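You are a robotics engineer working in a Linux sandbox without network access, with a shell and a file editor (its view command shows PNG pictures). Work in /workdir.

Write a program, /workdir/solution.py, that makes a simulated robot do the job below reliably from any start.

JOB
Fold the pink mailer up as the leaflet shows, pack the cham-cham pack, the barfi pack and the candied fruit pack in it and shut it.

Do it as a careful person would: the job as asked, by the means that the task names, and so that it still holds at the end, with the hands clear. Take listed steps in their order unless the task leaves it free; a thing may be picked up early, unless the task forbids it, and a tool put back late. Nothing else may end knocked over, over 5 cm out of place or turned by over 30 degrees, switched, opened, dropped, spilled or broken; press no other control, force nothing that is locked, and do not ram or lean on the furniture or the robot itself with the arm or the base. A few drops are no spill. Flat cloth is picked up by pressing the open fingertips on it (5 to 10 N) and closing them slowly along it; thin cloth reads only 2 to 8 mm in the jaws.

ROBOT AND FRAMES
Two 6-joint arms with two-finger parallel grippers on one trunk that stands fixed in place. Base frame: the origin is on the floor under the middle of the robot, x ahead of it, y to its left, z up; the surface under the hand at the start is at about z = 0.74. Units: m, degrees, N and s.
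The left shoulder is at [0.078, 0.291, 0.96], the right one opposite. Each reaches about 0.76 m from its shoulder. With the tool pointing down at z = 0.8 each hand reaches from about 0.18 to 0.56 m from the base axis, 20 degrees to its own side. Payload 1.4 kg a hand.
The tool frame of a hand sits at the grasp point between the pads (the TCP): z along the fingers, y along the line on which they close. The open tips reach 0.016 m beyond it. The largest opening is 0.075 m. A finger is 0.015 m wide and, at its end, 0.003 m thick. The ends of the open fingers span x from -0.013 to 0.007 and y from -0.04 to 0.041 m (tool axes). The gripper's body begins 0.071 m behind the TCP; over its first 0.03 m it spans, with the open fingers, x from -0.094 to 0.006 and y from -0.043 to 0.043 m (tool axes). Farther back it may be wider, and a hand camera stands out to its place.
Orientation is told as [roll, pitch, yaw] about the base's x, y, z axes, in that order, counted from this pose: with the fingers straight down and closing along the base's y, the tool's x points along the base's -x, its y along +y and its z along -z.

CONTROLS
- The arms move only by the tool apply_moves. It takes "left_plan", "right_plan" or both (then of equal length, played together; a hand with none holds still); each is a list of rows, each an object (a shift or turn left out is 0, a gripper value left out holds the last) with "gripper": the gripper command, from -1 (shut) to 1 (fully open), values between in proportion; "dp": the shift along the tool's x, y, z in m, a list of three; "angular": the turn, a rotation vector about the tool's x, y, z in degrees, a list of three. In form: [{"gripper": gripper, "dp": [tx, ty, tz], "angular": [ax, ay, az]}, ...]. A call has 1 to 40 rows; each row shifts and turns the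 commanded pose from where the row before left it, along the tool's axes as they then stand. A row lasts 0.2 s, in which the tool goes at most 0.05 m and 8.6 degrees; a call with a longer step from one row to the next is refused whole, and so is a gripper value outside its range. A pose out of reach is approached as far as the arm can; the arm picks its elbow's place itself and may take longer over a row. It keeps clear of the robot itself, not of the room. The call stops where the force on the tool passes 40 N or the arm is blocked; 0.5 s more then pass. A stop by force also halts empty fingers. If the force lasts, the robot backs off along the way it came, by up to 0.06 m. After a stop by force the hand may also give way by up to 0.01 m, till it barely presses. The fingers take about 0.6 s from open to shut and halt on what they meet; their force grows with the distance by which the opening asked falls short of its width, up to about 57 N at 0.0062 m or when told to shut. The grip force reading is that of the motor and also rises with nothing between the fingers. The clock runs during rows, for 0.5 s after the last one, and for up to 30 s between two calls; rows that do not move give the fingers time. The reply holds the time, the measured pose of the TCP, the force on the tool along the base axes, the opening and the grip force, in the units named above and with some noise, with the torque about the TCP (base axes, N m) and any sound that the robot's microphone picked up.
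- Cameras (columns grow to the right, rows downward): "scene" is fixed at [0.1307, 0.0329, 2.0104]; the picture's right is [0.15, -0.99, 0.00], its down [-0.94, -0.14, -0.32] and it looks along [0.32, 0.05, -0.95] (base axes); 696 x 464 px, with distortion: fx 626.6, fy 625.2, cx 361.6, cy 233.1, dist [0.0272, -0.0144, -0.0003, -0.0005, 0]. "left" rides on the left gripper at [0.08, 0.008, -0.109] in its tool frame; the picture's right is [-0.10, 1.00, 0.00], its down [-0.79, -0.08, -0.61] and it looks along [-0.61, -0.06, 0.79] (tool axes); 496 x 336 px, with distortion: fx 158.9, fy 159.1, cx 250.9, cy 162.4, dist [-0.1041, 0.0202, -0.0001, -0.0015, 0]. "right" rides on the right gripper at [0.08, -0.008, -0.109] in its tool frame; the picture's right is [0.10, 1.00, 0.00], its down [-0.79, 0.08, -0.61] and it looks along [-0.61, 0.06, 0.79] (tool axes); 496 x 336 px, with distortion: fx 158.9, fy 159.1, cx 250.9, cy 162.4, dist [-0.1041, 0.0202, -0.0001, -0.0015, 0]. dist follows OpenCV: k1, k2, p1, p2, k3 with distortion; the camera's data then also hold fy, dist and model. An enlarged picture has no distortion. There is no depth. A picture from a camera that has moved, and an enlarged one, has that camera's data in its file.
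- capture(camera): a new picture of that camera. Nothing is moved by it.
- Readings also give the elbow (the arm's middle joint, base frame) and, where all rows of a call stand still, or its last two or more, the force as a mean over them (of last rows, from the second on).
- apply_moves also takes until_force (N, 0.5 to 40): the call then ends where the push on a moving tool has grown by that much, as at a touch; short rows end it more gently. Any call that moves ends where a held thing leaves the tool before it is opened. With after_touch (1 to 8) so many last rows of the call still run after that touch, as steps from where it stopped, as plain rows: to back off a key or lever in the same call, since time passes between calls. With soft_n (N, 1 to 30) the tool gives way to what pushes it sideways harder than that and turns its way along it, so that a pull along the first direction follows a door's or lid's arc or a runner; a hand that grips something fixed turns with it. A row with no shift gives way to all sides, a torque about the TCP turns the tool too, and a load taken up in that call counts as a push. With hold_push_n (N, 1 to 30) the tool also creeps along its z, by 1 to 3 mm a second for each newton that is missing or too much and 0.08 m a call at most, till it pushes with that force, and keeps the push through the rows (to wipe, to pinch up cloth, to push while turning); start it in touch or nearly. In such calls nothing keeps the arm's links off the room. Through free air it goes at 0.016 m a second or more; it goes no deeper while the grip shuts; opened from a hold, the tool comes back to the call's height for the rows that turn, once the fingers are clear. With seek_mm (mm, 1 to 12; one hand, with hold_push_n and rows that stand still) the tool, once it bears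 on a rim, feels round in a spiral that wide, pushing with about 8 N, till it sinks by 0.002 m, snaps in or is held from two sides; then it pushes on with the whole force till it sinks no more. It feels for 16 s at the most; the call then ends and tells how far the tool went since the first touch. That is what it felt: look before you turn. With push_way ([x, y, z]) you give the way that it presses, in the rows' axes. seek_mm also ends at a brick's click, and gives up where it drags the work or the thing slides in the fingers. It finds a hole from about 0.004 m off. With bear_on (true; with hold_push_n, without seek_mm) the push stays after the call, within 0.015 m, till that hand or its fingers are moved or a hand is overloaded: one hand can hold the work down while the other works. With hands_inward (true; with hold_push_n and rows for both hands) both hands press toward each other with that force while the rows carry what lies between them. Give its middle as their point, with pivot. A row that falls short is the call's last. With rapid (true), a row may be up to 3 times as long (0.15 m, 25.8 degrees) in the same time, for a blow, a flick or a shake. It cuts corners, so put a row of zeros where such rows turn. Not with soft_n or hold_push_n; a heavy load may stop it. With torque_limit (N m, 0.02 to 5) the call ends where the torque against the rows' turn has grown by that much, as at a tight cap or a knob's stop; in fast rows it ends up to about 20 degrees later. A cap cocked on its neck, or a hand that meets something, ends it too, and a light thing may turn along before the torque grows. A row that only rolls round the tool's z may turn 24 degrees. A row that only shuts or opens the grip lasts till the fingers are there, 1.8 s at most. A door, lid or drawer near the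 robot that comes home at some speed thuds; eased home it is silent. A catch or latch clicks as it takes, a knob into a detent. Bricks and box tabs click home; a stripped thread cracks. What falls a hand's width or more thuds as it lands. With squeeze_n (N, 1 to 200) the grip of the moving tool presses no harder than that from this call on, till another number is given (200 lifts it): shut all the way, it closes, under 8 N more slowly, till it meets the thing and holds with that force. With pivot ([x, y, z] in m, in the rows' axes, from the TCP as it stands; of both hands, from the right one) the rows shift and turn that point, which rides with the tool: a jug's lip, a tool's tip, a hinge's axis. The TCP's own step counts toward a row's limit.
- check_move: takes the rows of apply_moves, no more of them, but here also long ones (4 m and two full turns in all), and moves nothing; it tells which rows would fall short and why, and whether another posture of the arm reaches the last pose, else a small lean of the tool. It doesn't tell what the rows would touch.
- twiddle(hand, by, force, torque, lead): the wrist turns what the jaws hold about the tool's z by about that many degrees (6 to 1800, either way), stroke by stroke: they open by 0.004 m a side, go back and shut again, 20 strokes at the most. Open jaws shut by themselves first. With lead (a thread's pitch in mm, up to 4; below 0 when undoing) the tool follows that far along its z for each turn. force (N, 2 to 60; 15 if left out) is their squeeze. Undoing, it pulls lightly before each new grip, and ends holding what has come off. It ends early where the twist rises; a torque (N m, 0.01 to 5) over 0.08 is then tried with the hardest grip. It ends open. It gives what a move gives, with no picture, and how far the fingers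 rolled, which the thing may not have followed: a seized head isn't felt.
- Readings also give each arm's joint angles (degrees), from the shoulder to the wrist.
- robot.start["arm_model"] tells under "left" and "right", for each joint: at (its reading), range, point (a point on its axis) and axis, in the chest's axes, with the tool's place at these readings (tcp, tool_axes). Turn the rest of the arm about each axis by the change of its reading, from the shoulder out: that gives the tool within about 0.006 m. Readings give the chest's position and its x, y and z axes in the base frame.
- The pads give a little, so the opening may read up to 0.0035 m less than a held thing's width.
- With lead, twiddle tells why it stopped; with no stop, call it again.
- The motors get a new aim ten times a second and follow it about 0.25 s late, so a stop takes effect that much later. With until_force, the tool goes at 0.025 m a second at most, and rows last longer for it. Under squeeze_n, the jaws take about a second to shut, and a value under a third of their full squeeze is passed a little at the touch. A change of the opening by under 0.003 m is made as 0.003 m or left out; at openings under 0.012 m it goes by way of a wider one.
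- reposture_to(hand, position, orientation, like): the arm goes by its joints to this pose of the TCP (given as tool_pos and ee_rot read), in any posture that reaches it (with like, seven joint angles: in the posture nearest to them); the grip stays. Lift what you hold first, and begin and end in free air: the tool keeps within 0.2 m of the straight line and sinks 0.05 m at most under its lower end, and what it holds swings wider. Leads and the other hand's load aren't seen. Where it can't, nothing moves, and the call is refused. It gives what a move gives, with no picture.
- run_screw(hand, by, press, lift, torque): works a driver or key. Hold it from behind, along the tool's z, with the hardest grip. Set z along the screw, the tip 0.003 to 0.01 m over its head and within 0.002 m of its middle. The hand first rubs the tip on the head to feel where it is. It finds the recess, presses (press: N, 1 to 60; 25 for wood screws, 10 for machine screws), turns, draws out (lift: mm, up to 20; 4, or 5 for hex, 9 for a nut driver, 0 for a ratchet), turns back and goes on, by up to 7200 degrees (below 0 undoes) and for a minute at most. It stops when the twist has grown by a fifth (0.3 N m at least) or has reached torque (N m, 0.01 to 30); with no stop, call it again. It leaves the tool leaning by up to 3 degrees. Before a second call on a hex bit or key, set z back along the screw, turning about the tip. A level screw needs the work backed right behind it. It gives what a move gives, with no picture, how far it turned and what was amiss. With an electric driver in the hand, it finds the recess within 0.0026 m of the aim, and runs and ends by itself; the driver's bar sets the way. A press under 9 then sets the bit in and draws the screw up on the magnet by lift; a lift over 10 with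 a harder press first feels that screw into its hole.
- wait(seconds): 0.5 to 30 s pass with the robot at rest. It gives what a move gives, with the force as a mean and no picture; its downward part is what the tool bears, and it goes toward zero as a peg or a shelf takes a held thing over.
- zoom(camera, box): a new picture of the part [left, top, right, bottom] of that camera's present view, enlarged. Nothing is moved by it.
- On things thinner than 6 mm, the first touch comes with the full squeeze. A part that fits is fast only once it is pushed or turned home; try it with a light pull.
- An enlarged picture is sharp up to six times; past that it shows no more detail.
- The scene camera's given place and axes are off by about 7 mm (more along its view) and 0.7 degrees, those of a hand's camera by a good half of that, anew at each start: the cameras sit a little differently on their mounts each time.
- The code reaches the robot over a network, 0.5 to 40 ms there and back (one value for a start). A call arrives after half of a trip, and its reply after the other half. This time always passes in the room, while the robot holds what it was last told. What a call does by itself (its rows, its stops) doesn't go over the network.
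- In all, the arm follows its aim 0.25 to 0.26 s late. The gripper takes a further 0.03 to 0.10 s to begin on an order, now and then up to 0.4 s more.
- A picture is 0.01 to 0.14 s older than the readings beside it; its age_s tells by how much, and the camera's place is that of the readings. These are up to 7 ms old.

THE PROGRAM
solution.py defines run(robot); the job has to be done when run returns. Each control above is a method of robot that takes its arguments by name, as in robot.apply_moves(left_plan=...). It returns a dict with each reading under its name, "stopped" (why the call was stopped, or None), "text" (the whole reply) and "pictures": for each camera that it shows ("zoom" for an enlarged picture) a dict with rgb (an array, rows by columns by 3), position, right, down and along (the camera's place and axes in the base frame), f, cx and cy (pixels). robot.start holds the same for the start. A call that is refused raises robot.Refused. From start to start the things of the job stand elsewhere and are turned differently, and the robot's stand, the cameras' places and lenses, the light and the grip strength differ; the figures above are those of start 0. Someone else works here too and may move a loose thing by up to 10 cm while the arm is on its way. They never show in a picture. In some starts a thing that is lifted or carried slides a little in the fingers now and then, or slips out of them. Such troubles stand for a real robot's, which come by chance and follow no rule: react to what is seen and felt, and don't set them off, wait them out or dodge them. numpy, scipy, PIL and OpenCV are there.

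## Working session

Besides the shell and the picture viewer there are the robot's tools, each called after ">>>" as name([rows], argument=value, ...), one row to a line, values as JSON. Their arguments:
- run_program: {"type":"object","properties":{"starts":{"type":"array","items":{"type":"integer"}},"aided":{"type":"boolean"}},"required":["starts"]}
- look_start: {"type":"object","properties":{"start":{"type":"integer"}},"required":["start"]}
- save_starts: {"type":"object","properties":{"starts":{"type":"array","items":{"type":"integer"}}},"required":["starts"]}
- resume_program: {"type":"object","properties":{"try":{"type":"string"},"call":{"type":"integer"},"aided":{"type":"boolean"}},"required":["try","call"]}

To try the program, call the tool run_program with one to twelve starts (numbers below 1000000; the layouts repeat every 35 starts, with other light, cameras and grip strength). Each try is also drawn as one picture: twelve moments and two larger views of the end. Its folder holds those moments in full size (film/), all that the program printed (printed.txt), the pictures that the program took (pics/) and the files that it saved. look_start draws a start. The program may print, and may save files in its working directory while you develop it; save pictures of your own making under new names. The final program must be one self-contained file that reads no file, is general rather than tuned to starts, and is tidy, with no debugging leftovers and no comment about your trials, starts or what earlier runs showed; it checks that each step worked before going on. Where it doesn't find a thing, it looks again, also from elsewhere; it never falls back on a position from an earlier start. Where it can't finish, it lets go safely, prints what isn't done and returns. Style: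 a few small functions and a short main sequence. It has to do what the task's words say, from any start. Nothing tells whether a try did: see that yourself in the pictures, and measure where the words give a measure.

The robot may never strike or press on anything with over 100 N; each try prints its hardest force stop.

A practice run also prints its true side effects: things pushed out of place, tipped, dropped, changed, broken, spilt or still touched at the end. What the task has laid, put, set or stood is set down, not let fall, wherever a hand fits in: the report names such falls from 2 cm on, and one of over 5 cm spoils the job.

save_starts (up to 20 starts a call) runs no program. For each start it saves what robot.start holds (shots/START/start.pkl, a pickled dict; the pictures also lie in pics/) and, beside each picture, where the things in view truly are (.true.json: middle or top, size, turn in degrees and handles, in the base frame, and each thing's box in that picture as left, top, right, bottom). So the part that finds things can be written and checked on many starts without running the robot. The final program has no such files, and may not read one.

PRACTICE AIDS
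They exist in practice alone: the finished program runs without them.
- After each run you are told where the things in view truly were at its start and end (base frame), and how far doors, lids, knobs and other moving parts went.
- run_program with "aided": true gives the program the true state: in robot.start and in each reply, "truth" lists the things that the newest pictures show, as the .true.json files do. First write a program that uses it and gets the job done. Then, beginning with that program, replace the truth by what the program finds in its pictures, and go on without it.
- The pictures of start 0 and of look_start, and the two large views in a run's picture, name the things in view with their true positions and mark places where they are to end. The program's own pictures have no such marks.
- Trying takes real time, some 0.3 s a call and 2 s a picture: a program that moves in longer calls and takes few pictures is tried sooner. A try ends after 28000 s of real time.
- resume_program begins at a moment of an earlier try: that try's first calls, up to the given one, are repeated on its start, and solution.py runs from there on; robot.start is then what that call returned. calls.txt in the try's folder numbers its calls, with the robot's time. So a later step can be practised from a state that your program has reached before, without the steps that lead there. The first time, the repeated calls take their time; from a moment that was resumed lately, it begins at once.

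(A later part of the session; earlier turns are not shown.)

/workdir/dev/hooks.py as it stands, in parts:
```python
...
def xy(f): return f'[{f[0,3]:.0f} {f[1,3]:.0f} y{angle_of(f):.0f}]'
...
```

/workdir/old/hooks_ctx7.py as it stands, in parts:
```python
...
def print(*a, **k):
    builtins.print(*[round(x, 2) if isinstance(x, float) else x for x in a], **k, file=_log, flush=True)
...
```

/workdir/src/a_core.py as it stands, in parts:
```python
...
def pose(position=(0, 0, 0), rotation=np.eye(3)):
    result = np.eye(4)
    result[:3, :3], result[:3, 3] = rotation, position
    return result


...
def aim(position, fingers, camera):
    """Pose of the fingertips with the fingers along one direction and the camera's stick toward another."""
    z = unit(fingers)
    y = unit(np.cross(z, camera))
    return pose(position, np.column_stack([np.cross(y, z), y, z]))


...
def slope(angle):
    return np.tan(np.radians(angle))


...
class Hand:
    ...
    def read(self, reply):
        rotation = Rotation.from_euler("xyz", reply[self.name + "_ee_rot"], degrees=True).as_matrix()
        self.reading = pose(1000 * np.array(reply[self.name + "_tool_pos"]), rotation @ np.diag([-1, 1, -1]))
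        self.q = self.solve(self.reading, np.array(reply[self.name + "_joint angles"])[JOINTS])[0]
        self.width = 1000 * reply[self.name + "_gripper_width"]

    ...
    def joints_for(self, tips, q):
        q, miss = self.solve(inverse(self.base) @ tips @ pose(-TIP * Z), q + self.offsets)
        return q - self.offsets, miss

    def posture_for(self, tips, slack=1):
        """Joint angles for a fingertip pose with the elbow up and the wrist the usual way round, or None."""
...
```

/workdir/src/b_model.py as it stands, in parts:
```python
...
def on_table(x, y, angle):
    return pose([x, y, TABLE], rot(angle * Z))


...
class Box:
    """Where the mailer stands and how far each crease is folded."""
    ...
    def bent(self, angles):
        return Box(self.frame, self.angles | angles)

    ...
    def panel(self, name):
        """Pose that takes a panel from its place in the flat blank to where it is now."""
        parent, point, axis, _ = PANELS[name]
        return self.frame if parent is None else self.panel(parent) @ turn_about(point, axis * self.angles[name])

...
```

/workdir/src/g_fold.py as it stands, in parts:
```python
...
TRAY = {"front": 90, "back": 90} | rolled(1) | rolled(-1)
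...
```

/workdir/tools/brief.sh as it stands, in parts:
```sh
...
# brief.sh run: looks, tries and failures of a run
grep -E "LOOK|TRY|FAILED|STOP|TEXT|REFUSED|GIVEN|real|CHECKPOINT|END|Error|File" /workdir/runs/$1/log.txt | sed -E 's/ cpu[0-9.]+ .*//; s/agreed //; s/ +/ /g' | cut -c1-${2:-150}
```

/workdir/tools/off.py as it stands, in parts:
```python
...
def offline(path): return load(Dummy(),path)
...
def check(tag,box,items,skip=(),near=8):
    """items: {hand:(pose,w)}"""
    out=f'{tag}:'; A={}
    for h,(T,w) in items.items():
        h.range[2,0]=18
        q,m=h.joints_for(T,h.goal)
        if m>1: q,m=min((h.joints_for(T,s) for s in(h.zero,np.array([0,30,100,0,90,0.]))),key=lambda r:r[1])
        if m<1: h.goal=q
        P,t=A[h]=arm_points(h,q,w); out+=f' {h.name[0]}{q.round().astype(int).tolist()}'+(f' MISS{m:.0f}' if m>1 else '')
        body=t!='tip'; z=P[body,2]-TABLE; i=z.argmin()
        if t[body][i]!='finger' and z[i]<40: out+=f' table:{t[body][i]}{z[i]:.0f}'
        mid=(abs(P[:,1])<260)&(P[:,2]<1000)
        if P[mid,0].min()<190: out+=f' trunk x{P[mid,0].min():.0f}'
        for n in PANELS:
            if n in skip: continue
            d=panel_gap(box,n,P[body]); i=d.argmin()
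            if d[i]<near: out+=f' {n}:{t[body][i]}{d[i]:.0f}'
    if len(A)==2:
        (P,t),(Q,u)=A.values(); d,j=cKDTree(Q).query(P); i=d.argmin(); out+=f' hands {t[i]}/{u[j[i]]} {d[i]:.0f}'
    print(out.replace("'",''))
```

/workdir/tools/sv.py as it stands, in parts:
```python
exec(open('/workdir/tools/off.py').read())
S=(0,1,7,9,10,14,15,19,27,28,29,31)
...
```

```bash
cd /workdir; echo "== 27 early"; grep -vE '^#' runs/068_start27/log.txt | head -32 | cut -c1-220; echo; grep -A12 'TRY pull candied' runs/068_start27/log.txt | cut -c1-200 | head -60; echo == 0;  grep -vE '^#' runs/068_start0/log.txt | head -22 | cut -c1-220; grep -A14 'PACK #300' runs/068_start0/log.txt | cut -c1-130; echo == 10; grep -vE '^#' runs/068_start10/log.txt | head -16 | cut -c1-220; grep -A12 'PACK #245' runs/068_start10/log.txt | cut -c1-130
```

```text
== 27 early
CAL [515 24 y70] shift [-3.8 -1.6 -0.7] t 34.5 [array([ 0.7, -0.7,  1.3, -1. ,  1.5,  1.3]), array([-0.5, -0.5,  1.3,  0.4,  0.7,  0.8])]
PACK #32 cham- agreed 0.86 [417 -304 y32] err [ 0.8 -1.4  1.7]
PACK #32 barfi agreed 0.73 [429 266 y34] err [0.5 2.6 0.7]
PACK #32 candi agreed 0.82 [726 -213 y114] err [-2.7 -0.6  1.7]
SITES edge 330.0 front [400 0 y-86] ear [385 0 y-90] tray [405 0 y-90] turn [445.   3.]
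CHECKPOINT make_room call 32 t 34.5 cpu6
TRY pull candied fruit pack right
LOOK #39 agreed 0.96 [516 24 y71] moved [ 1.  -1.5  0.4] err [ 1.  -1.5  0.6] cpu0.2  cham[ 415. -303.  752.]y31 barf[430. 264. 750.]y34 cand[ 724. -215.  750.]y-157
PACK #39 candi agreed 0.69 [727 -212 y50] err [-4.2 -1.6 27.7]
TRY pull candied fruit pack right
LOOK #46 agreed 0.97 [517 26 y71] moved [1.8 0.  0. ] err [ 2.8 -1.5  0.6] cpu0.2  cham[ 415. -303.  752.]y31 barf[430. 264. 750.]y34 cand[ 724. -215.  750.]y-157
PACK #46 candi agreed 0.68 [727 -211 y54] err [-4.8 -1.9 31.7]
TRY pull candied fruit pack right
LOOK #53 agreed 0.97 [517 26 y71] moved [-0.  -0.2  0. ] err [ 2.8 -1.7  0.6] cpu0.2  cham[ 415. -303.  752.]y31 barf[430. 264. 750.]y34 cand[ 724. -215.  750.]y-157
PACK #53 candi agreed 0.67 [730 -207 y52] err [-8.7 -5.  29.7]
TRY pull candied fruit pack right
LOOK #60 agreed 0.97 [517 26 y71] moved [0.  0.2 0. ] err [ 2.8 -1.5  0.6] cpu0.2  cham[ 415. -303.  752.]y31 barf[430. 264. 750.]y34 cand[ 724. -215.  750.]y-156
PACK #60 candi agreed 0.68 [730 -209 y49] err [-8.3 -3.1 25.7]
TRY pull candied fruit pack right
LOOK #67 agreed 0.97 [517 26 y71] moved [ 0.   0.  -0.1] err [ 2.8 -1.5  0.5] cpu0.2  cham[ 415. -303.  752.]y31 barf[430. 264. 750.]y34 cand[ 724. -217.  750.]y-154
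PACK #67 candi agreed 0.65 [730 -208 y54] err [-8.6 -5.3 28.7]
TRY set_aside barfi pack [430 295 y4]
PACK #69 barfi agreed 0.89 [430 269 y35] err [3.1 4.2 1.7]
PACK #77 barfi agreed 0.87 [428 296 y4] err [1.3 3.9 0.7]
CHECKPOINT fold_front call 77 t 153.5 cpu22
LOOK #80 agreed 0.97 [516 25 y71] moved [-1.   0.2  0. ] err [ 1.8 -1.2  0.5] cpu0.2  cham[ 415. -303.  752.]y31 barf[427. 292. 750.]y4 cand[ 724. -217.  750.]y-154
TRY drag
LOOK #88 agreed 0.98 [475 -40 y27] moved [15.2 -6.   9. ] err [ 3.3 -1.6  0.8] cpu0.3  cham[ 415. -303.  752.]y31 barf[427. 292. 750.]y4 cand[ 724. -217.  750.]y-154
TRY drag
LOOK #95 agreed 0.98 [448 -47 y2] moved [12.2 -3.8 12.2] err [3.5 0.1 0.3] cpu0.3  cham[ 415. -303.  752.]y31 barf[427. 292. 750.]y4 cand[ 724. -217.  750.]y-154
TRY drag
LOOK #102 agreed 0.98 [428 -42 y-30] moved [17.2  0.  12.2] err [1.5 1.  0.2] cpu0.3  cham[ 415. -303.  752.]y31 barf[427. 292. 750.]y4 cand[ 724. -217.  750.]y-154

TRY pull candied fruit pack right
#33 t43 slide:962 r[-147 -279 45] e[1 3 0] r0 w0.0 | [515 24 y70] 
#34 t44 slide:963 r[-145 -281 25] e[3 2 0] r1 w0.0 | [515 24 y70] 
#35 t47 slide:964 r[-171 -222 7] e[-6 13 -18] r4 w0.0 | [515 24 y70] 
#36 t49 slide:966 r[-165 -235 73] e[0 1 -2] r0 w0.0 | [515 24 y70] 
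#37 t53 look:887 l[156 96 228] e[-3 1 -2] r1 w0.0 r[-161 -21 232] e[-1 0 2] r0 w0.0 | [515 24 y70] 
LOOK #39 agreed 0.96 [516 24 y71] moved [ 1.  -1.5  0.4] err [ 1.  -1.5  0.6] cpu0.2  cham[ 415. -303.  752.]y31 barf[430. 264. 750.]y34 cand[ 724. -215.  750.]y-157
PACK #39 candi agreed 0.69 [727 -212 y50] err [-4.2 -1.6 27.7]
TRY pull candied fruit pack right
#40 t61 slide:962 r[-147 -282 44] e[-1 2 0] r0 w0.0 | [515 24 y70] 
#41 t62 slide:963 r[-148 -283 25] e[-2 0 0] r0 w0.0 | [515 24 y70] 
#42 t67 slide:964 r[-184 -185 6] e[-7 14 -18] r4 w0.0 | [515 24 y70] 
#43 t69 slide:966 r[-177 -199 75] e[0 0 1] r0 w0.0 | [515 24 y70] 
#44 t73 look:887 l[157 93 230] e[-3 -2 0] r0 w0.0 r[-159 -22 231] e[1 0 1] r0 w0.0 | [515 24 y70] 
LOOK #46 agreed 0.97 [517 26 y71] moved [1.8 0.  0. ] err [ 2.8 -1.5  0.6] cpu0.2  cham[ 415. -303.  752.]y31 barf[430. 264. 750.]y34 cand[ 724. -215.  750.]y-157
PACK #46 candi agreed 0.68 [727 -211 y54] err [-4.8 -1.9 31.7]
TRY pull candied fruit pack right
#47 t81 slide:962 r[-146 -282 45] e[-1 1 0] r0 w0.0 | [515 24 y70] 
#48 t83 slide:963 r[-147 -284 25] e[-2 -1 0] r1 w0.0 | [515 24 y70] 
#49 t87 slide:964 r[-183 -186 6] e[-7 13 -18] r4 w0.0 | [515 24 y70] 
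#50 t89 slide:966 r[-175 -201 76] e[1 -2 2] r0 w0.0 | [515 24 y70] 
#51 t93 look:887 l[160 93 230] e[-1 -2 0] r0 w0.0 r[-157 -21 231] e[1 0 1] r0 w0.0 | [515 24 y70] 
LOOK #53 agreed 0.97 [517 26 y71] moved [-0.  -0.2  0. ] err [ 2.8 -1.7  0.6] cpu0.2  cham[ 415. -303.  752.]y31 barf[430. 264. 750.]y34 cand[ 724. -215.  750.]y-157
PACK #53 candi agreed 0.67 [730 -207 y52] err [-8.7 -5.  29.7]
TRY pull candied fruit pack right
#54 t101 slide:962 r[-142 -284 45] e[-2 0 0] r0 w0.0 | [515 24 y70] 
#55 t103 slide:963 r[-142 -287 25] e[-2 -3 0] r1 w0.0 | [515 24 y70] 
#56 t107 slide:964 r[-178 -186 7] e[-7 14 -18] r4 w0.0 | [515 24 y70] 
#57 t109 slide:966 r[-170 -199 77] e[1 1 2] r0 w0.0 | [515 24 y70] 
#58 t113 look:887 l[161 93 230] e[0 -2 0] r0 w0.0 r[-157 -24 235] e[2 -3 5] r1 w0.0 | [515 24 y70] 
LOOK #60 agreed 0.97 [517 26 y71] moved [0.  0.2 0. ] err [ 2.8 -1.5  0.6] cpu0.2  cham[ 415. -303.  752.]y31 barf[430. 264. 750.]y34 cand[ 724. -215.  750.]y-156
PACK #60 candi agreed 0.68 [730 -209 y49] err [-8.3 -3.1 25.7]
TRY pull candied fruit pack right
#61 t121 slide:962 r[-144 -283 42] e[-2 2 -2] r1 w0.0 | [515 24 y70] 
#62 t122 slide:963 r[-143 -286 25] e[-1 -1 0] r0 w0.0 | [515 24 y70] 
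#63 t127 slide:964 r[-179 -187 7] e[-6 14 -18] r4 w0.0 | [515 24 y70] 
#64 t129 slide:966 r[-172 -201 75] e[1 -1 0] r0 w0.0 | [515 24 y70] 
#65 t133 look:887 l[161 93 230] e[0 -3 0] r0 w0.0 r[-159 -22 232] e[0 -1 2] r0 w0.0 | [515 24 y70] 
LOOK #67 agreed 0.97 [517 26 y71] moved [ 0.   0.  -0.1] err [ 2.8 -1.5  0.5] cpu0.2  cham[ 415. -303.  752.]y31 barf[430. 264. 750.]y34 cand[ 724. -217.  750.]y-154
PACK #67 candi agreed 0.65 [730 -208 y54] err [-8.6 -5.3 28.7]
TRY set_aside barfi pack [430 295 y4]
#68 t138 pick_up:1039 l[198 166 79] e[-1 3 0] r0 w74.9 | [515 24 y70] 
PACK #69 barfi agreed 0.89 [430 269 y35] err [3.1 4.2 1.7]
#70 t140 pick_up:1048 l[201 165 10] e[-1 1 0] r0 w61.9 | [515 24 y70] 
#71 t144 pick_up:1049 l[200 166 8] e[-1 2 -1] r1 w39.4 | [515 24 y70] 
--
TRY pull candied fruit pack right
#317 t738 slide:962 r[206 337 45] e[1 -1 0] r0 w0.0 | [396 -2 y-90] F89 B89 rfe89 rbe89 ro90 rt91 ri88 lfe89 lbe89 lw1 lo90 lt94 li86
#318 t739 slide:963 r[206 337 25] e[2 -1 0] r0 w0.0 | [396 -2 y-90] F89 B89 rfe89 rbe89 ro90 rt91 ri88 lfe89 lbe89 lw1 lo90 lt94 li86
#319 t744 slide:964 r[206 233 7] e[1 -15 -18] r4 w0.0 | [396 -2 y-90] F89 B89 rfe89 rbe89 ro90 rt91 ri88 lfe89 lbe89 lw1 lo90 lt94 li86
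#320 t746 slide:966 r[204 250 77] e[-1 2 2] r1 w0.0 | [396 -2 y-90] F89 B89 rfe89 rbe89 ro90 rt91 ri88 lfe89 lbe89 lw1 lo90 lt94 li86
#321 t749 look:887 l[-216 -34 192] e[0 0 2] r0 w0.0 r[213 -33 192] e[0 1 2] r0 w0.0 | [396 -2 y-90] F89 B89 rfe89 rbe89 ro90 rt91 ri88 lfe89 lbe89 lw1 lo90 lt94 li86
LOOK #323 agreed 0.70 [396 -1 y-90] moved [ 1.  -1.8 -0.5] err [-0.3 -0.2 -0.2] cpu0.2  chamin[ 4. 13. 15.]y-179 barfin[-30.   5.  37.]y0 cand[ 724. -217.  750.]y-153
#324 t754 look:887 l[-171 38 230] e[0 1 0] r0 w0.0 r[168 38 233] e[0 1 3] r0 w0.0 | [396 -2 y-90] F89 B89 rfe89 rbe89 ro90 rt91 ri88 lfe89 lbe89 lw1 lo90 lt94 li86
LOOK #326 agreed 0.63 [397 -1 y-90] moved [ 1.  -0.2  0.2] err [-0.3  1.3  0.5] cpu0.5  chamin[ 4. 13. 15.]y-179 barfin[-30.   5.  37.]y0 cand[ 724. -217.  750.]y-153
PACK #326 candi agreed -0.07 [729 -210 y132] err [-7.  -4.3 15.7]
#327 t758 hunt:899 l[-251 -64 201] e[0 3 1] r0 w0.0 r[248 -65 202] e[0 2 2] r0 w0.0 | [396 -2 y-90] F89 B89 rfe89 rbe89 ro90 rt91 ri88 lfe89 lbe89 lw1 lo90 lt94 li86
PACK #330 candi agreed 0.57 [293 -253 y168] err [ 403.  -158.1  -38.3]
TRY put_in candied fruit pack
== 0
CAL [465 50 y37] shift [-0.9  1.1 -0.2] t 36.0 [array([-0.1, -0.5,  1.2, -0.8,  0.1,  0.4]), array([ 0.2, -0.2,  0.5, -0.4,  0.2,  0.5])]
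PACK #32 cham- agreed 0.72 [557 -169 y94] err [-1.4 -2.8  1.2]
PACK #32 barfi agreed 0.64 [457 376 y144] err [-3.8  3.2  0.2]
PACK #32 candi agreed 0.77 [713 19 y7] err [-1.5  1.1  1.2]
SITES edge 285.0 front [400 0 y-86] ear [385 0 y-90] tray [405 30 y-90] turn [445.   3.]
CHECKPOINT make_room call 32 t 36.0 cpu6
TRY pull candied fruit pack left
LOOK #39 agreed 0.98 [466 51 y37] moved [1.5 0.  0.1] err [1.5 0.  0.2] cpu0.2  cham[ 554. -167.  752.]y93 barf[459. 371. 750.]y-36 cand[712.  17. 750.]y-84
PACK #39 candi agreed 0.93 [715 21 y5] err [-3.2  3.6 -1.3]
TRY pull candied fruit pack left
LOOK #46 agreed 0.98 [468 49 y37] moved [ 0.  -1.8  0.1] err [ 1.5 -1.7  0.4] cpu0.3  cham[ 554. -167.  752.]y93 barf[459. 371. 750.]y-36 cand[645. -25. 750.]y-82
PACK #46 candi agreed 0.90 [648 -26 y9] err [1.3 2.4 1.7]
TRY set_aside candied fruit pack [685 -155 y9]
PACK #48 candi agreed 0.90 [648 -21 y8] err [-3.1  3.   0.7]
PACK #56 candi agreed 0.90 [684 -158 y14] err [-1.6  4.1  4.7]
TRY set_aside cham-cham pack [595 -230 y34]
PACK #58 cham- agreed 0.95 [556 -167 y94] err [ 0.  -1.8  0.7]
PACK #66 cham- agreed 0.94 [595 -233 y33] err [ 2.7 -3.  -0.8]
CHECKPOINT fold_front call 66 t 118.6 cpu13
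LOOK #69 agreed 0.97 [466 51 y37] moved [-0.5  2.  -0.2] err [1.  0.2 0.1] cpu0.2  cham[ 591. -232.  752.]y34 barf[459. 371. 750.]y-36 cand[ 681. -160.  750.]y-81
TRY drag
LOOK #77 agreed 0.98 [468 -39 y6] moved [26.   4.7  9.8] err [ 2.8 -2.   0.7] cpu0.3  cham[ 591. -232.  752.]y34 barf[459. 371. 750.]y-36 cand[ 681. -160.  750.]y-81
PACK #300 candi agreed 0.90 [682 -160 y11] err [0.8 1.9 2.2]
#301 t683 pick_up:1048 r[191 279 9] e[1 -3 0] r0 w74.5 | [395 22 y-88] F89 B90 rfe89 rbe90 rw1 ro90 rt92 ri87 lfe89 lbe89 lo90 lt9
#302 t687 pick_up:1049 r[192 280 8] e[1 -2 -1] r0 w54.4 | [395 22 y-88] F89 B90 rfe89 rbe90 rw1 ro90 rt92 ri87 lfe89 lbe89 lo90 lt
#303 t688 pick_up:1050 r[192 275 22] e[1 -7 -7] r1 w54.4 | [395 22 y-88] F89 B90 rfe89 rbe90 rw1 ro90 rt92 ri87 lfe89 lbe89 lo90 l
  STOP 304 stopped in row 5 (right hand): the held thing left the tool; the commanded pose is now the measured one
#305 t695 deliver:1064 r[38 -9 97] e[-4 0 -1] r0 w0.0 | [395 22 y-88] F89 B90 rfe89 rbe90 rw1 ro90 rt92 ri87 lfe89 lbe89 lo90 lt93
FAILED put_in Failed the candied fruit pack is not in the jaws
#306 t696 release:919 l[-169 42 227] e[-1 1 -2] r0 w20.0 | [395 22 y-88] F89 B90 rfe89 rbe90 rw1 ro90 rt92 ri87 lfe89 lbe89 lo90 l
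#307 t698 release:920 l[-188 38 264] e[1 1 1] r1 w20.0 | [395 22 y-88] F89 B90 rfe89 rbe90 rw1 ro90 rt92 ri87 lfe89 lbe89 lo90 lt9
#308 t699 release:919 r[38 -7 97] e[1 0 0] r0 w20.0 | [395 22 y-88] F89 B90 rfe89 rbe90 rw1 ro90 rt92 ri87 lfe89 lbe89 lo90 lt93 l
#309 t700 release:920 r[66 -16 140] e[3 1 1] r1 w20.0 | [395 22 y-88] F89 B90 rfe89 rbe90 rw1 ro90 rt92 ri87 lfe89 lbe89 lo90 lt93
#310 t704 look:887 l[-218 -27 193] e[0 1 3] r0 w0.0 r[216 -36 189] e[4 4 -1] r0 w0.0 | [395 22 y-88] F89 B90 rfe89 rbe90 rw1 ro90 
LOOK #312 agreed 0.72 [395 19 y-88] moved [ 4.  -1.  -0.5] err [ 2.8 -0.2 -0.1] cpu0.2  chamin[10. 12. 15.]y-180 barfin[-30.   4. 
#313 t709 look:887 l[-173 42 229] e[-1 2 -1] r0 w0.0 r[170 31 232] e[2 0 2] r0 w0.0 | [395 22 y-88] F89 B90 rfe89 rbe90 rw1 ro90 r
LOOK #315 agreed 0.65 [396 20 y-88] moved [ 3.  -0.3 -0.2] err [1.8 0.6 0.2] cpu0.5  chamin[10. 12. 15.]y-180 barfin[-30.   4.  37
== 10
CAL [361 67 y-30] shift [-9.4  3.9  1.5] t 34.7 [array([-1.8, -0. ,  1.7,  2. , -2.8,  1.7]), array([ 1.3, -0.1,  0.7, -0.7,  0.8,  1.8])]
PACK #32 cham- agreed 0.82 [636 -103 y4] err [-3.   2.1 -0.5]
PACK #32 barfi agreed 0.59 [303 315 y60] err [2.8 0.8 1. ]
PACK #32 candi agreed 0.89 [410 -181 y4] err [-0.  -1.4 -0.5]
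SITES edge 225.0 front [400 0 y-86] ear [385 0 y-90] tray [405 35 y-90] turn [445.   3.]
CHECKPOINT make_room call 32 t 34.7 cpu6
TRY set_aside cham-cham pack [670 -155 y34]
PACK #34 cham- agreed 0.94 [634 -101 y4] err [-1.6 -0.  -0.5]
PACK #42 cham- agreed 0.94 [667 -155 y34] err [-1.8  3.3 -0.5]
TRY set_aside candied fruit pack [430 -275 y-86]
PACK #44 candi agreed 0.86 [409 -181 y-177] err [-0.3 -2.  -1.5]
PACK #52 candi agreed 0.89 [429 -275 y93] err [ 3.   2.9 -2. ]
CHECKPOINT fold_front call 52 t 78.4 cpu9
LOOK #55 agreed 0.97 [362 69 y-30] moved [ 0.   2.  -0.1] err [ 0.   2.  -0.4] cpu0.2  cham[ 664. -153.  752.]y-147 barf[303. 312. 750.]y58 cand[ 432. -272.  750.]y-177
TRY drag
LOOK #63 agreed 0.98 [412 -7 y-53] moved [-8.8 11.2  5.2] err [ 2.9  2.6 -0.4] cpu0.3  cham[ 664. -153.  752.]y-147 barf[328. 375. 750.]y57 cand[ 432. -272.  750.]y-177
PACK #245 cham- agreed 0.93 [666 -155 y34] err [-0.8  2.8  0. ]
#246 t551 pick_up:1048 r[185 263 14] e[-1 1 1] r0 w67.1 | [401 27 y-89] F89 B89 rfe89 rbe89 rw1 ro90 rt92 ri87 lfe89 lbe89 lo90 lt
#247 t555 pick_up:1049 r[185 262 11] e[0 0 -2] r0 w44.7 | [401 27 y-89] F89 B89 rfe89 rbe89 rw1 ro90 rt92 ri87 lfe89 lbe89 lo90 lt
#248 t556 pick_up:1050 r[187 257 23] e[1 -5 -10] r2 w44.7 | [401 27 y-89] F89 B89 rfe89 rbe89 rw1 ro90 rt92 ri87 lfe89 lbe89 lo90 
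#249 t561 deliver:1064 r[42 104 96] e[5 0 -3] r1 w44.7 | [346 122 y-139] F89 B90 rfe89 rbe89 rw1 ro90 rt92 ri87 lfe89 lbe89 lo90 l
#250 t564 put_in:1164 r[34 128 18] e[3 1 -4] r1 w44.7 | [351 135 y-139] F89 B91 L2 rfe89 rbe90 rw2 ro90 rt92 ri87 lfe89 lbe90 lo90
#251 t565 put_in:1165 r[32 128 20] e[1 1 -3] r1 w51.5 | [351 135 y-139] F89 B91 L2 rfe89 rbe90 rw2 ro90 rt92 ri87 lfe89 lbe90 lo90
#252 t568 put_in:1166 r[148 196 124] e[-6 2 5] r1 w51.5 | [351 136 y-139] F89 B91 L2 rfe89 rbe90 rw2 ro90 rt92 ri87 lfe89 lbe90 lo
#253 t572 look:887 l[-83 -70 193] e[0 0 3] r0 w0.0 r[195 259 190] e[-3 2 0] r0 w0.0 | [351 136 y-139] F89 B91 L2 rfe89 rbe90 rw2 r
LOOK #255 agreed 0.67 [407 68 y37] moved [-40.5   3.2 126.6] err [  2.3  87.7 175.9] cpu0.3  cham[410.  15. 752.]y-92 barf[328. 37
#256 t576 look:887 l[-109 10 230] e[-3 0 0] r0 w0.0 r[115 269 231] e[-1 1 1] r0 w0.0 | [351 136 y-139] F89 B91 L2 rfe89 rbe90 rw2 
LOOK #258 agreed 0.95 [353 137 y-139] moved [-110.   -50.8  -49.4] err [-2.1 -0.2 -0.1] cpu0.6  cham[410.  15. 752.]y-92 barf[328.
PACK #258 cham- agreed 0.00 [514 -15 y-107] err [ 29.8 103.9 -16.9]
```

```bash
cd /workdir; cat tools/sv.py; cat > /tmp/f1.py <<'EOF'
exec(open('/workdir/tools/off.py').read())
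w=offline('068_start19/ck_fold_flap.pkl'); h=w.rig.right
print(xy(w.box.frame), h.offsets, h.range.T)
def on_flap(box, angle, back=0, lean=70):
    return box.bent({"flap": angle}).panel("flap") @ aim([51, 240, 1.5], [-slope(lean), -1, 0], Y) @ pose(-back * Z)
for x,y,yaw in ((465,-12,-88),(460,-5,-92),(460,30,-92),(460,-40,-92),(440,0,-90),(420,0,-90),(480,0,-90),(460,0,-100),(460,0,-80)):
    b=Box(on_table(x,y,yaw),TRAY); out=[]
    for a,back in ((0,100),(0,50),(0,0),(50,0),(96,0),(60,70)):
        T=on_flap(b,a,back); q=h.posture_for(T,200); m=h.joints_for(T,q)[1]
        out.append(f'{q.round().astype(int).tolist()}'+(f'M{m:.0f}' if m>1 else ''))
    print(x,y,yaw,' '.join(out).replace(', ',' '))
EOF
python3 /tmp/f1.py; grep -A14 'TRY crease_flap' runs/065_start34/log.txt | cut -c1-110 | head -50
```

```text
exec(open('/workdir/tools/off.py').read())
S=(0,1,7,9,10,14,15,19,27,28,29,31)
def survey_data(s):
    d=pickle.load(open(f'/workdir/runs/062_start{s}/survey.pkl','rb')); V=[]
    for l,rgb,f,n,q in d['views']:
        v=View(dict(l,rgb=rgb),n or 'scene',q); v.frame=f; V.append(v)
    d['views']=V; m=d['truth']['pink mailer']
    g={n:balance([v for v in V[:19] if v.name==n],d['B']) for n in('scene','left','right')}
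    for v in V: v.gain=g[v.name]
    d['shift']=d['B']@inverse(on_table(m['centre'][0]*1000,m['centre'][1]*1000,m['yaw']))
    d['packs']={n:d['shift']@on_table(t['centre'][0]*1000,t['centre'][1]*1000,t['yaw']) for n,t in d['truth'].items() if 'pack' in n}
    return d
def survey_work(s):
    global calibrate
    d=survey_data(s); n,truth,hs,r,more=pickle.load(open(f'/workdir/runs/062_start{s}/ck_cal.pkl','rb'))
    rig=load_rig(Dummy(),dict(rig=r,hands=hs,n=n,truth=truth,shift=d['shift']))
    calibrate=lambda rig:(d['B'],d['views'][:19])
    return Work(rig),d
[470 -12 y-88] [-0.2 -0.2  0.9 -1.6 -0.7  1.5] [[-148.  -88.   18.  -88.    2. -118.]
 [ 173.  118.  175.   88.  178.  118.]]
465 -12 -88 [-5 58 55 85 22 69] [1 53 68 62 21 86] [7 51 78 40 21 102] [7 42 109 -28 25 97] [8 55 113 -82 26 87] [-2 37 116 -26 17 82]
460 -5 -92 [-4 47 75 65 21 81] [2 44 85 42 21 99] [8 44 91 21 23 115] [9 40 116 -38 29 103] [9 53 119 -85 32 86] [-1 34 125 -40 22 90]
460 30 -92 [0 43 82 50 21 94] [6 42 90 28 22 111] [12 45 91 14 25 116]M13 [13 41 114 -41 34 107] [14 53 117 -83 36 86] [5 35 125 -47 27 96]
460 -40 -92 [-9 52 67 80 22 68] [-3 48 79 57 21 85] [3 46 87 34 21 103] [4 39 116 -32 25 97] [4 53 120 -86 26 87] [-6 34 122 -29 17 82]
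440 0 -90 [-4 46 77 68 21 77] [3 43 87 44 21 96] [9 42 94 22 22 112] [10 38 119 -38 29 102] [10 52 122 -86 30 87]M1 [0 33 127 -39 21 89]
420 0 -90 [-4 42 85 65 21 77] [3 39 94 41 21 96] [9 39 101 18 22 113] [10 36 124 -41 29 102] [10 50 127 -86 31 86]M9 [0 30 132 -41 21 89]
480 0 -90 [-3 56 59 75 21 78] [2 52 71 52 21 95] [8 51 79 31 22 111] [9 44 107 -31 28 101] [9 55 111 -80 30 87] [0 38 116 -33 21 89]
460 0 -100 [-5 32 102 33 21 104] [2 33 106 12 24 116]M7 [8 38 104 4 27 116]M23 [10 37 125 -50 38 110] [11 50 127 -86 42 85]M8 [1 31 137 -57 31 100]
460 0 -80 [-2 69 34 90 23 67]M21 [4 71 35 90 22 71]M5 [9 64 53 68 21 86] [9 46 97 -11 20 87] [9 58 104 -78 20 89] [0 43 100 0 13 66]
TRY crease_flap
#294 t644 crease_flap:1576 r[97 53 206] e[-1 0 -2] r0 w40.0 | [465 -11 y-88] F89 B90 L-1 rfe89 rbe90 rw92 ro90
#295 t645 take_card:937 r[51 52 190] e[0 0 0] r0 w40.0 | [465 -11 y-88] F90 B90 L-1 rfe89 rbe90 rw92 ro90 rt92
#296 t647 take_card:938 r[52 52 189] e[0 0 -1] r0 w2.2 | [465 -10 y-88] F90 B90 rfe89 rbe90 rw91 ro90 rt92 ri8
#297 t648 crease_flap:1578 r[51 52 190] e[2 1 0] r0 w2.2 | [461 -6 y-92] F90 B90 rfe89 rbe90 rw91 ro90 rt92 ri
#298 t652 crease_flap:1580 r[51 11 158] e[1 -6 2] r2 w2.2 | [462 -6 y-90] F90 B90 L7 T89 rfe89 rbe90 rw91 ro90
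#300 t661 crease_flap:1582 r[53 20 176] e[2 -2 2] r1 w2.2 | [463 -5 y-91] F90 B90 L4 T56 rfe89 rbe90 rw91 ro90
#301 t663 crease_flap:1583 r[53 21 178] e[2 0 3] r1 w24.2 | [463 -5 y-91] F90 B90 L1 T52 rfe89 rbe90 rw91 ro90
#302 t664 crease_flap:1584 r[118 1 188] e[1 1 2] r1 w24.2 | [463 -5 y-91] F90 B90 L1 T52 rfe89 rbe90 rw91 ro90
#303 t668 look:870 l[-213 -59 193] e[0 -2 3] r0 w0.0 r[218 -47 190] e[1 1 0] r0 w0.0 | [463 -5 y-91] F90 B90 L
LOOK #305 agreed 0.78 [463 -3 y-91] moved [-2.  3.  1.] err [-2.   0.3  0.3] T127/52 L2/1 cpu0.4  chamin[ 5. 1
#306 t672 look:870 l[-169 14 229] e[1 1 -1] r0 w0.0 r[171 22 229] e[1 1 -1] r0 w0.0 | [463 -5 y-91] F90 B90 L1
LOOK #308 agreed 0.80 [465 -5 y-90] moved [-0.2  5.   1.9] err [-0.2  2.3  1.2] T55/52 L1/1 cpu0.7  chamin[ 5.
CHECKPOINT shut_lid call 308 t 672.3 cpu24
TRY tuck_in
```

```bash
cd /workdir; for s in 7 9; do echo == $s; awk '/CHECKPOINT fold_flap/{f=1} f' runs/068_start$s/log.txt | sed -E 's/ F[0-9]+ B[0-9]+//; s/ [rl](fe|be|o|t|i)[0-9]+//g; s/ cpu[0-9.]+ .*//' | cut -c1-170 | head -36; done
```

```text
== 7
CHECKPOINT fold_flap call 320 t 714.7 cpu26
TRY crease_flap
#320 t715 crease_flap:1611 r[167 10 230] e[0 0 0] r0 w0.0 | [463 -12 y-88] rw92 lw91
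FAILED crease_flap Failed the right hand cannot reach [ 497. -169.  968.]
#321 t717 release:919 l[-173 23 228] e[0 0 0] r0 w19.9 | [463 -12 y-88] rw92 lw91
#322 t718 release:920 l[-193 17 263] e[0 1 0] r0 w19.9 | [463 -12 y-88] rw92 lw91
#323 t719 release:919 r[168 11 232] e[1 1 2] r0 w19.9 | [463 -12 y-88] rw92 lw91
#324 t721 release:920 r[188 2 266] e[1 0 1] r0 w19.9 | [463 -12 y-88] rw92 lw91
#325 t725 look:887 l[-218 -45 191] e[1 0 1] r0 w0.0 r[211 -61 192] e[-1 1 2] r0 w0.0 | [463 -12 y-88] rw92 lw91
LOOK #327 agreed 0.63 [466 -11 y-89] moved [-0.5 -1.  -1. ] err [-0.5  3.2 -1.2] T56/0 L0/-1
#328 t729 look:887 l[-171 24 229] e[-1 0 -1] r0 w0.0 r[170 9 229] e[1 -2 -1] r0 w0.0 | [463 -12 y-88] rw92 lw91
LOOK #330 agreed 0.70 [468 -12 y-88] moved [ 0.   1.  -0.1] err [-0.   5.2 -0.3] T56/0 L0/-1
CHECKPOINT shut_lid call 330 t 729.1 cpu27
TRY tuck_in
#331 t732 tuck_in:1646 r[11 44 235] e[-1 -3 -2] r1 w48.1 | [463 -12 y-88] rw92 lw91
#332 t734 tuck_in:1647 r[10 47 202] e[-3 -1 3] r0 w48.1 | [463 -12 y-88] rw92 lw91
#333 t737 tuck_in:1648 r[17 31 140] e[5 6 2] r2 w48.1 | [463 -12 y-88] L2 rw92 lw91
#334 t741 tuck_in:1649 r[21 -35 78] e[-4 5 7] r2 w42.0 | [480 5 y-84] L68 T-7 rw92 lw91
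#335 t745 tuck_in:1653 r[20 -37 66] e[-5 12 0] r4 w48.8 | [480 5 y-84] L91 T-87 rw92 lw91
#336 t747 tuck_in:1655 r[21 -47 127] e[-4 1 1] r1 w48.5 | [479 4 y-84] L54 T-45 rw92 lw91
#337 t751 look:887 l[-52 -429 190] e[0 -1 0] r0 w0.0 r[-50 0 191] e[-7 -2 1] r2 w2.1 | [367 -225 y-179] t27 L33 T-35 rw92 lw91
LOOK #339 agreed 0.74 [360 -250 y-103] moved [ 234.  -116.   -14.9] err [ 7.6 24.3 75.8] L71/33
#340 t756 look:887 l[-354 -25 228] e[-1 -1 -2] r0 w0.0 r[-10 -25 220] e[3 -6 -10] r2 w2.1 | [499 -194 y-91] t22 L17 T-25 rw92 lw91
LOOK #342 agreed 0.52 [476 -267 y-88] moved [255.  -1.   0.] err [ 73.  -22.4   2.7] L2/17
TRY tuck_in
FAILED tuck_in Failed the right hand cannot reach [ 527. -387.  977.]
#343 t758 release:919 l[-354 -26 227] e[0 0 0] r0 w19.9 | [500 -194 y-91] t23 L16 T-25 rw92 lw91
#344 t759 release:920 l[-375 -33 261] e[-1 1 0] r0 w19.9 | [501 -195 y-91] t24 L15 T-25 rw92 lw91
#345 t760 release:919 r[-4 -19 220] e[0 1 0] r0 w22.0 | [493 -189 y-93] L34 T-35 rw92 lw91
#346 t762 release:920 r[16 -23 256] e[0 2 1] r1 w22.0 | [493 -189 y-93] L34 T-35 rw92 lw91
#347 t766 look:887 l[-339 -101 191] e[0 -1 1] r0 w0.0 r[91 -77 193] e[1 2 3] r1 w0.0 | [493 -189 y-93] L34 T-35 rw92 lw91
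LOOK #349 agreed 0.69 [495 -191 y-93] moved [-75.2  21.5  -5. ] err [ 1.7  1.6 -0.2] L32/34
#350 t770 look:887 l[-299 -30 230] e[-1 -1 0] r0 w0.0 r[43 -9 231] e[1 2 1] r0 w0.0 | [493 -189 y-93] L34 T-35 rw92 lw91
LOOK #352 agreed 0.71 [499 -191 y-92] moved [-75.   25.5  -3.5] err [1.6 5.6 1.3] L33/34
TRY tuck_in
FAILED tuck_in Failed the right hand cannot reach [ 543. -314.  977.]
== 9
CHECKPOINT fold_flap call 317 t 691.1 cpu25
TRY crease_flap
#317 t691 crease_flap:1611 r[171 9 231] e[0 -1 1] r0 w0.0 | [464 -8 y-88] L-1 rw92 lw92
FAILED crease_flap Failed the right hand cannot reach [ 497. -169.  968.]
#318 t693 release:919 l[-171 20 227] e[-1 -1 -1] r0 w20.0 | [464 -8 y-88] L-1 rw92 lw92
#319 t695 release:920 l[-191 15 262] e[-1 1 0] r0 w20.0 | [464 -8 y-88] L-1 rw92 lw92
#320 t696 release:919 r[171 8 232] e[0 0 1] r0 w20.0 | [464 -8 y-88] L-1 rw92 lw92
#321 t697 release:920 r[191 1 265] e[0 1 1] r0 w20.0 | [464 -8 y-88] L-1 rw92 lw92
#322 t701 look:887 l[-215 -46 190] e[1 0 0] r0 w0.0 r[212 -63 192] e[-1 -1 2] r0 w0.0 | [464 -8 y-88] L-1 rw92 lw92
LOOK #324 agreed 0.67 [467 -10 y-88] moved [ 0.  -1.5  0.2] err [ 1.6  2.8 -0.3] T57/0 L0/-1
#325 t706 look:887 l[-169 22 229] e[0 0 -1] r0 w0.0 r[171 8 229] e[0 -2 -1] r0 w0.0 | [464 -8 y-88] L-1 rw92 lw92
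LOOK #327 agreed 0.73 [469 -10 y-88] moved [0.5 0.8 0.2] err [ 2.1  5.1 -0.3] T130/0 L0/-1
CHECKPOINT shut_lid call 327 t 705.6 cpu26
TRY tuck_in
#328 t709 tuck_in:1646 r[7 55 233] e[-7 8 -4] r2 w48.1 | [464 -8 y-88] rw92 lw92
#329 t710 tuck_in:1647 r[15 40 195] e[1 -7 -4] r2 w48.1 | [464 -8 y-88] rw92 lw92
#330 t714 tuck_in:1648 r[20 27 138] e[6 2 0] r2 w48.1 | [464 -8 y-88] L3 rw92 lw91
#331 t718 tuck_in:1649 r[24 -36 76] e[-1 -4 4] r1 w42.3 | [474 4 y-86] L68 T-9 rw92 lw91
#332 t722 tuck_in:1653 r[23 -40 64] e[-1 1 -2] r2 w46.7 | [474 4 y-86] L92 T-87 rw92 lw91
#333 t724 tuck_in:1655 r[22 -45 129] e[-2 -3 3] r1 w46.4 | [475 4 y-86] L52 T-46 rw92 lw91
#334 t728 look:887 l[-63 -424 191] e[0 0 1] r0 w0.0 r[-53 4 190] e[-4 -2 0] r1 w2.0 | [361 -220 y-178] t28 L31 T-32 rw92 lw91
LOOK #336 agreed 0.79 [383 -249 y-100] moved [235.8 -94.2 -12.2] err [-20.8  29.4  77.7] L70/31
#337 t732 look:887 l[-354 -20 229] e[-1 -2 -1] r0 w0.0 r[-10 -24 220] e[3 -10 -10] r3 w2.0 | [494 -192 y-91] t21 L18 T-24 rw92 lw91
LOOK #339 agreed 0.48 [482 -249 y-73] moved [239.    4.5  15.4] err [ 56.8 -11.8  17.9] L6/18
GIVEN UP 339 the mailer does not look as it should | run:1843 > shut_lid:1672 > look:893
#340 t734 release:919 l[-354 -20 229] e[0 0 0] r0 w20.0 | [494 -192 y-91] t21 L18 T-24 rw92 lw91
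#341 t736 release:920 l[-374 -26 262] e[0 2 -1] r0 w20.0 | [494 -192 y-91] t21 L18 T-24 rw92 lw91
#342 t737 release:919 r[-9 -21 219] e[0 -1 -2] r1 w22.0 | [490 -192 y-92] L35 T-35 rw91 lw91
#343 t739 release:920 r[11 -24 260] e[1 1 4] r0 w22.0 | [490 -192 y-92] L35 T-35 rw91 lw91
real 982.66 cpu 27.46
```

```bash
cd /workdir; cat > /tmp/f1.py <<'EOF'
exec(open('/workdir/tools/off.py').read())
w=offline('068_start19/ck_fold_flap.pkl'); h=w.rig.right
def on_flap(box, angle, back=0, lean=70):
    return box.bent({"flap": angle}).panel("flap") @ aim([51, 240, 1.5], [-slope(lean), -1, 0], Y) @ pose(-back * Z)
for lean in (50,60,70,80):
  print('lean',lean)
  for x,y,yaw in ((465,-10,-88),(460,-5,-92),(450,-10,-88),(475,-10,-88),(465,-10,-84),(465,20,-88),(465,-40,-88)):
    b=Box(on_table(x,y,yaw),TRAY); out=[]
    for a,back in ((0,60),(0,0),(96,0),(60,70)):
        T=on_flap(b,a,back,lean); q=h.posture_for(T,200); m=h.joints_for(T,q)[1]
        out.append(f'{q[2:].round().astype(int).tolist()}'+(f'M{m:.0f}' if m>1 else ''))
    print(x,y,yaw,' '.join(out).replace(', ',' '))
EOF
python3 /tmp/f1.py; cat tools/lw.py; python3 tools/lw.py 068_start7/look_327.pkl 068_start7/look_330.pkl 065_start34/look_305.pkl
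```

```text
lean 50
465 -10 -88 [60 72 41 91] [69 57 41 100] [129 -86 50 86]M20 [135 -34 42 89]
460 -5 -92 [74 61 41 98] [80 46 42 107] [133 -86 56 85]M27 [141 -40 47 94]
450 -10 -88 [67 69 41 91] [75 53 41 100] [133 -86 50 86]M25 [139 -35 42 89]
475 -10 -88 [54 75 41 91] [64 59 41 99] [126 -86 50 87]M16 [133 -33 41 89]
465 -10 -84 [45 83 41 85] [58 66 41 94] [125 -86 45 87]M14 [130 -28 37 85]
465 20 -88 [61 67 41 97] [68 52 42 105] [127 -86 55 86]M17 [135 -37 46 93]
465 -40 -88 [57 78 41 85] [68 61 41 94] [130 -86 45 86]M21 [134 -30 37 85]
lean 60
465 -10 -88 [64 68 31 87] [73 49 31 100] [121 -86 38 87]M5 [126 -32 29 86]
460 -5 -92 [79 54 31 96] [85 36 32 109] [127 -86 43 86]M13 [134 -41 34 92]
450 -10 -88 [71 65 31 87] [80 46 31 100] [125 -86 38 87]M11 [130 -34 29 86]
475 -10 -88 [59 70 31 87] [69 51 31 100] [119 -86 38 87] [124 -31 29 86]
465 -10 -84 [49 81 31 80] [62 61 31 93] [117 -86 33 88] [120 -23 25 81]
465 20 -88 [68 60 31 95] [75 42 32 107] [120 -86 42 87] [127 -37 33 91]
465 -40 -88 [60 76 31 80] [71 56 31 93] [122 -86 33 88]M8 [125 -25 25 80]
lean 70
465 -10 -88 [66 66 21 83] [78 39 21 103] [113 -82 26 87] [116 -27 18 83]
460 -5 -92 [83 47 21 95] [91 21 23 115] [119 -85 32 86] [125 -40 22 90]
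450 -10 -88 [73 63 21 83] [84 35 21 104] [117 -85 27 87] [120 -29 18 83]
475 -10 -88 [61 68 21 83] [74 41 21 103] [110 -80 26 87] [113 -25 18 83]
465 -10 -84 [48 84 21 73] [65 55 21 92] [108 -80 22 88] [107 -12 15 73]
465 20 -88 [72 53 21 94] [81 28 22 112] [112 -80 30 87] [117 -35 21 90]
465 -40 -88 [60 79 21 72] [74 51 21 92] [114 -83 22 88] [113 -13 14 72]
lean 80
465 -10 -88 [64 69 11 75] [85 18 12 115] [104 -75 16 87] [102 -13 8 74]
460 -5 -92 [88 34 11 99] [94 6 14 116]M15 [110 -77 21 86] [114 -39 11 91]
450 -10 -88 [72 66 11 75] [91 13 12 116] [108 -77 16 87] [107 -14 8 73]
475 -10 -88 [59 72 11 75] [81 20 12 114] [101 -73 16 87] [99 -11 8 74]
465 -10 -84 [43 90 12 62]M7 [68 46 11 96] [98 -73 12 88] [83 29 6 44]
465 20 -88 [76 43 11 96] [85 11 13 116]M13 [102 -73 20 86] [106 -33 11 89]
465 -40 -88 [53 90 12 58]M4 [77 42 11 96] [104 -77 12 88] [89 30 6 40]
# lw.py files...: windows of looks with evidence, fitted (green) and true (blue) outline
exec(open('/workdir/tools/off.py').read())
import sys
from PIL import Image
W=[]; _w0=Window.__init__
def _w(s,*a): _w0(s,*a); W.append(s)
Window.__init__=_w
rows=[]
for f in sys.argv[1:]:
    run='/workdir/runs/'+f.split('/')[0]; w=pickle.load(open(sorted(glob.glob(run+'/ck_*.pkl'))[0],'rb'))['work']
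    d=undump('/workdir/runs/'+f); G.shift=d['shift']; t=tbox(d['truth'],d['fresh']); W.clear()
    b,a=_fit0(d['views'],Box(d['frame'],d['angles']),d['names'],w['others']|(GRID[...,0]<w['edge']+10)); print(f,a,[(KEY[n],round(b.angles[n]),t and round(t.angles[n])) for n in d['names']]); ims=[]
    for x in W[-2:]:
        for im in (np.uint8(np.clip(x.colours*1.2,0,255)),np.uint8(np.dstack([127+127*x.evidence]*3))):
            im=np.ascontiguousarray(im)
            if len(ims)%2:
                for bb,c in((t,(0,80,255)),(b,(0,255,0))):
                    if bb: cv2.drawContours(im,cv2.findContours(x.outline(list(bb.solids())),cv2.RETR_LIST,cv2.CHAIN_APPROX_NONE)[0],-1,c,1)
            ims.append(cv2.resize(im[70:410,70:410],(300,300),interpolation=cv2.INTER_AREA))
    while len(ims)<4: ims.append(ims[0]*0)
    rows.append(np.hstack(ims))
Image.fromarray(np.vstack(rows)).save('/tmp/a.png')
068_start7/look_327.pkl 0.63254666 [('T', 56, 0), ('L', 0, -1)]
068_start7/look_330.pkl 0.6981493 [('T', 56, 0), ('L', 0, -1)]
065_start34/look_305.pkl 0.7786069 [('T', 54, 52), ('L', 2, 1)]
```

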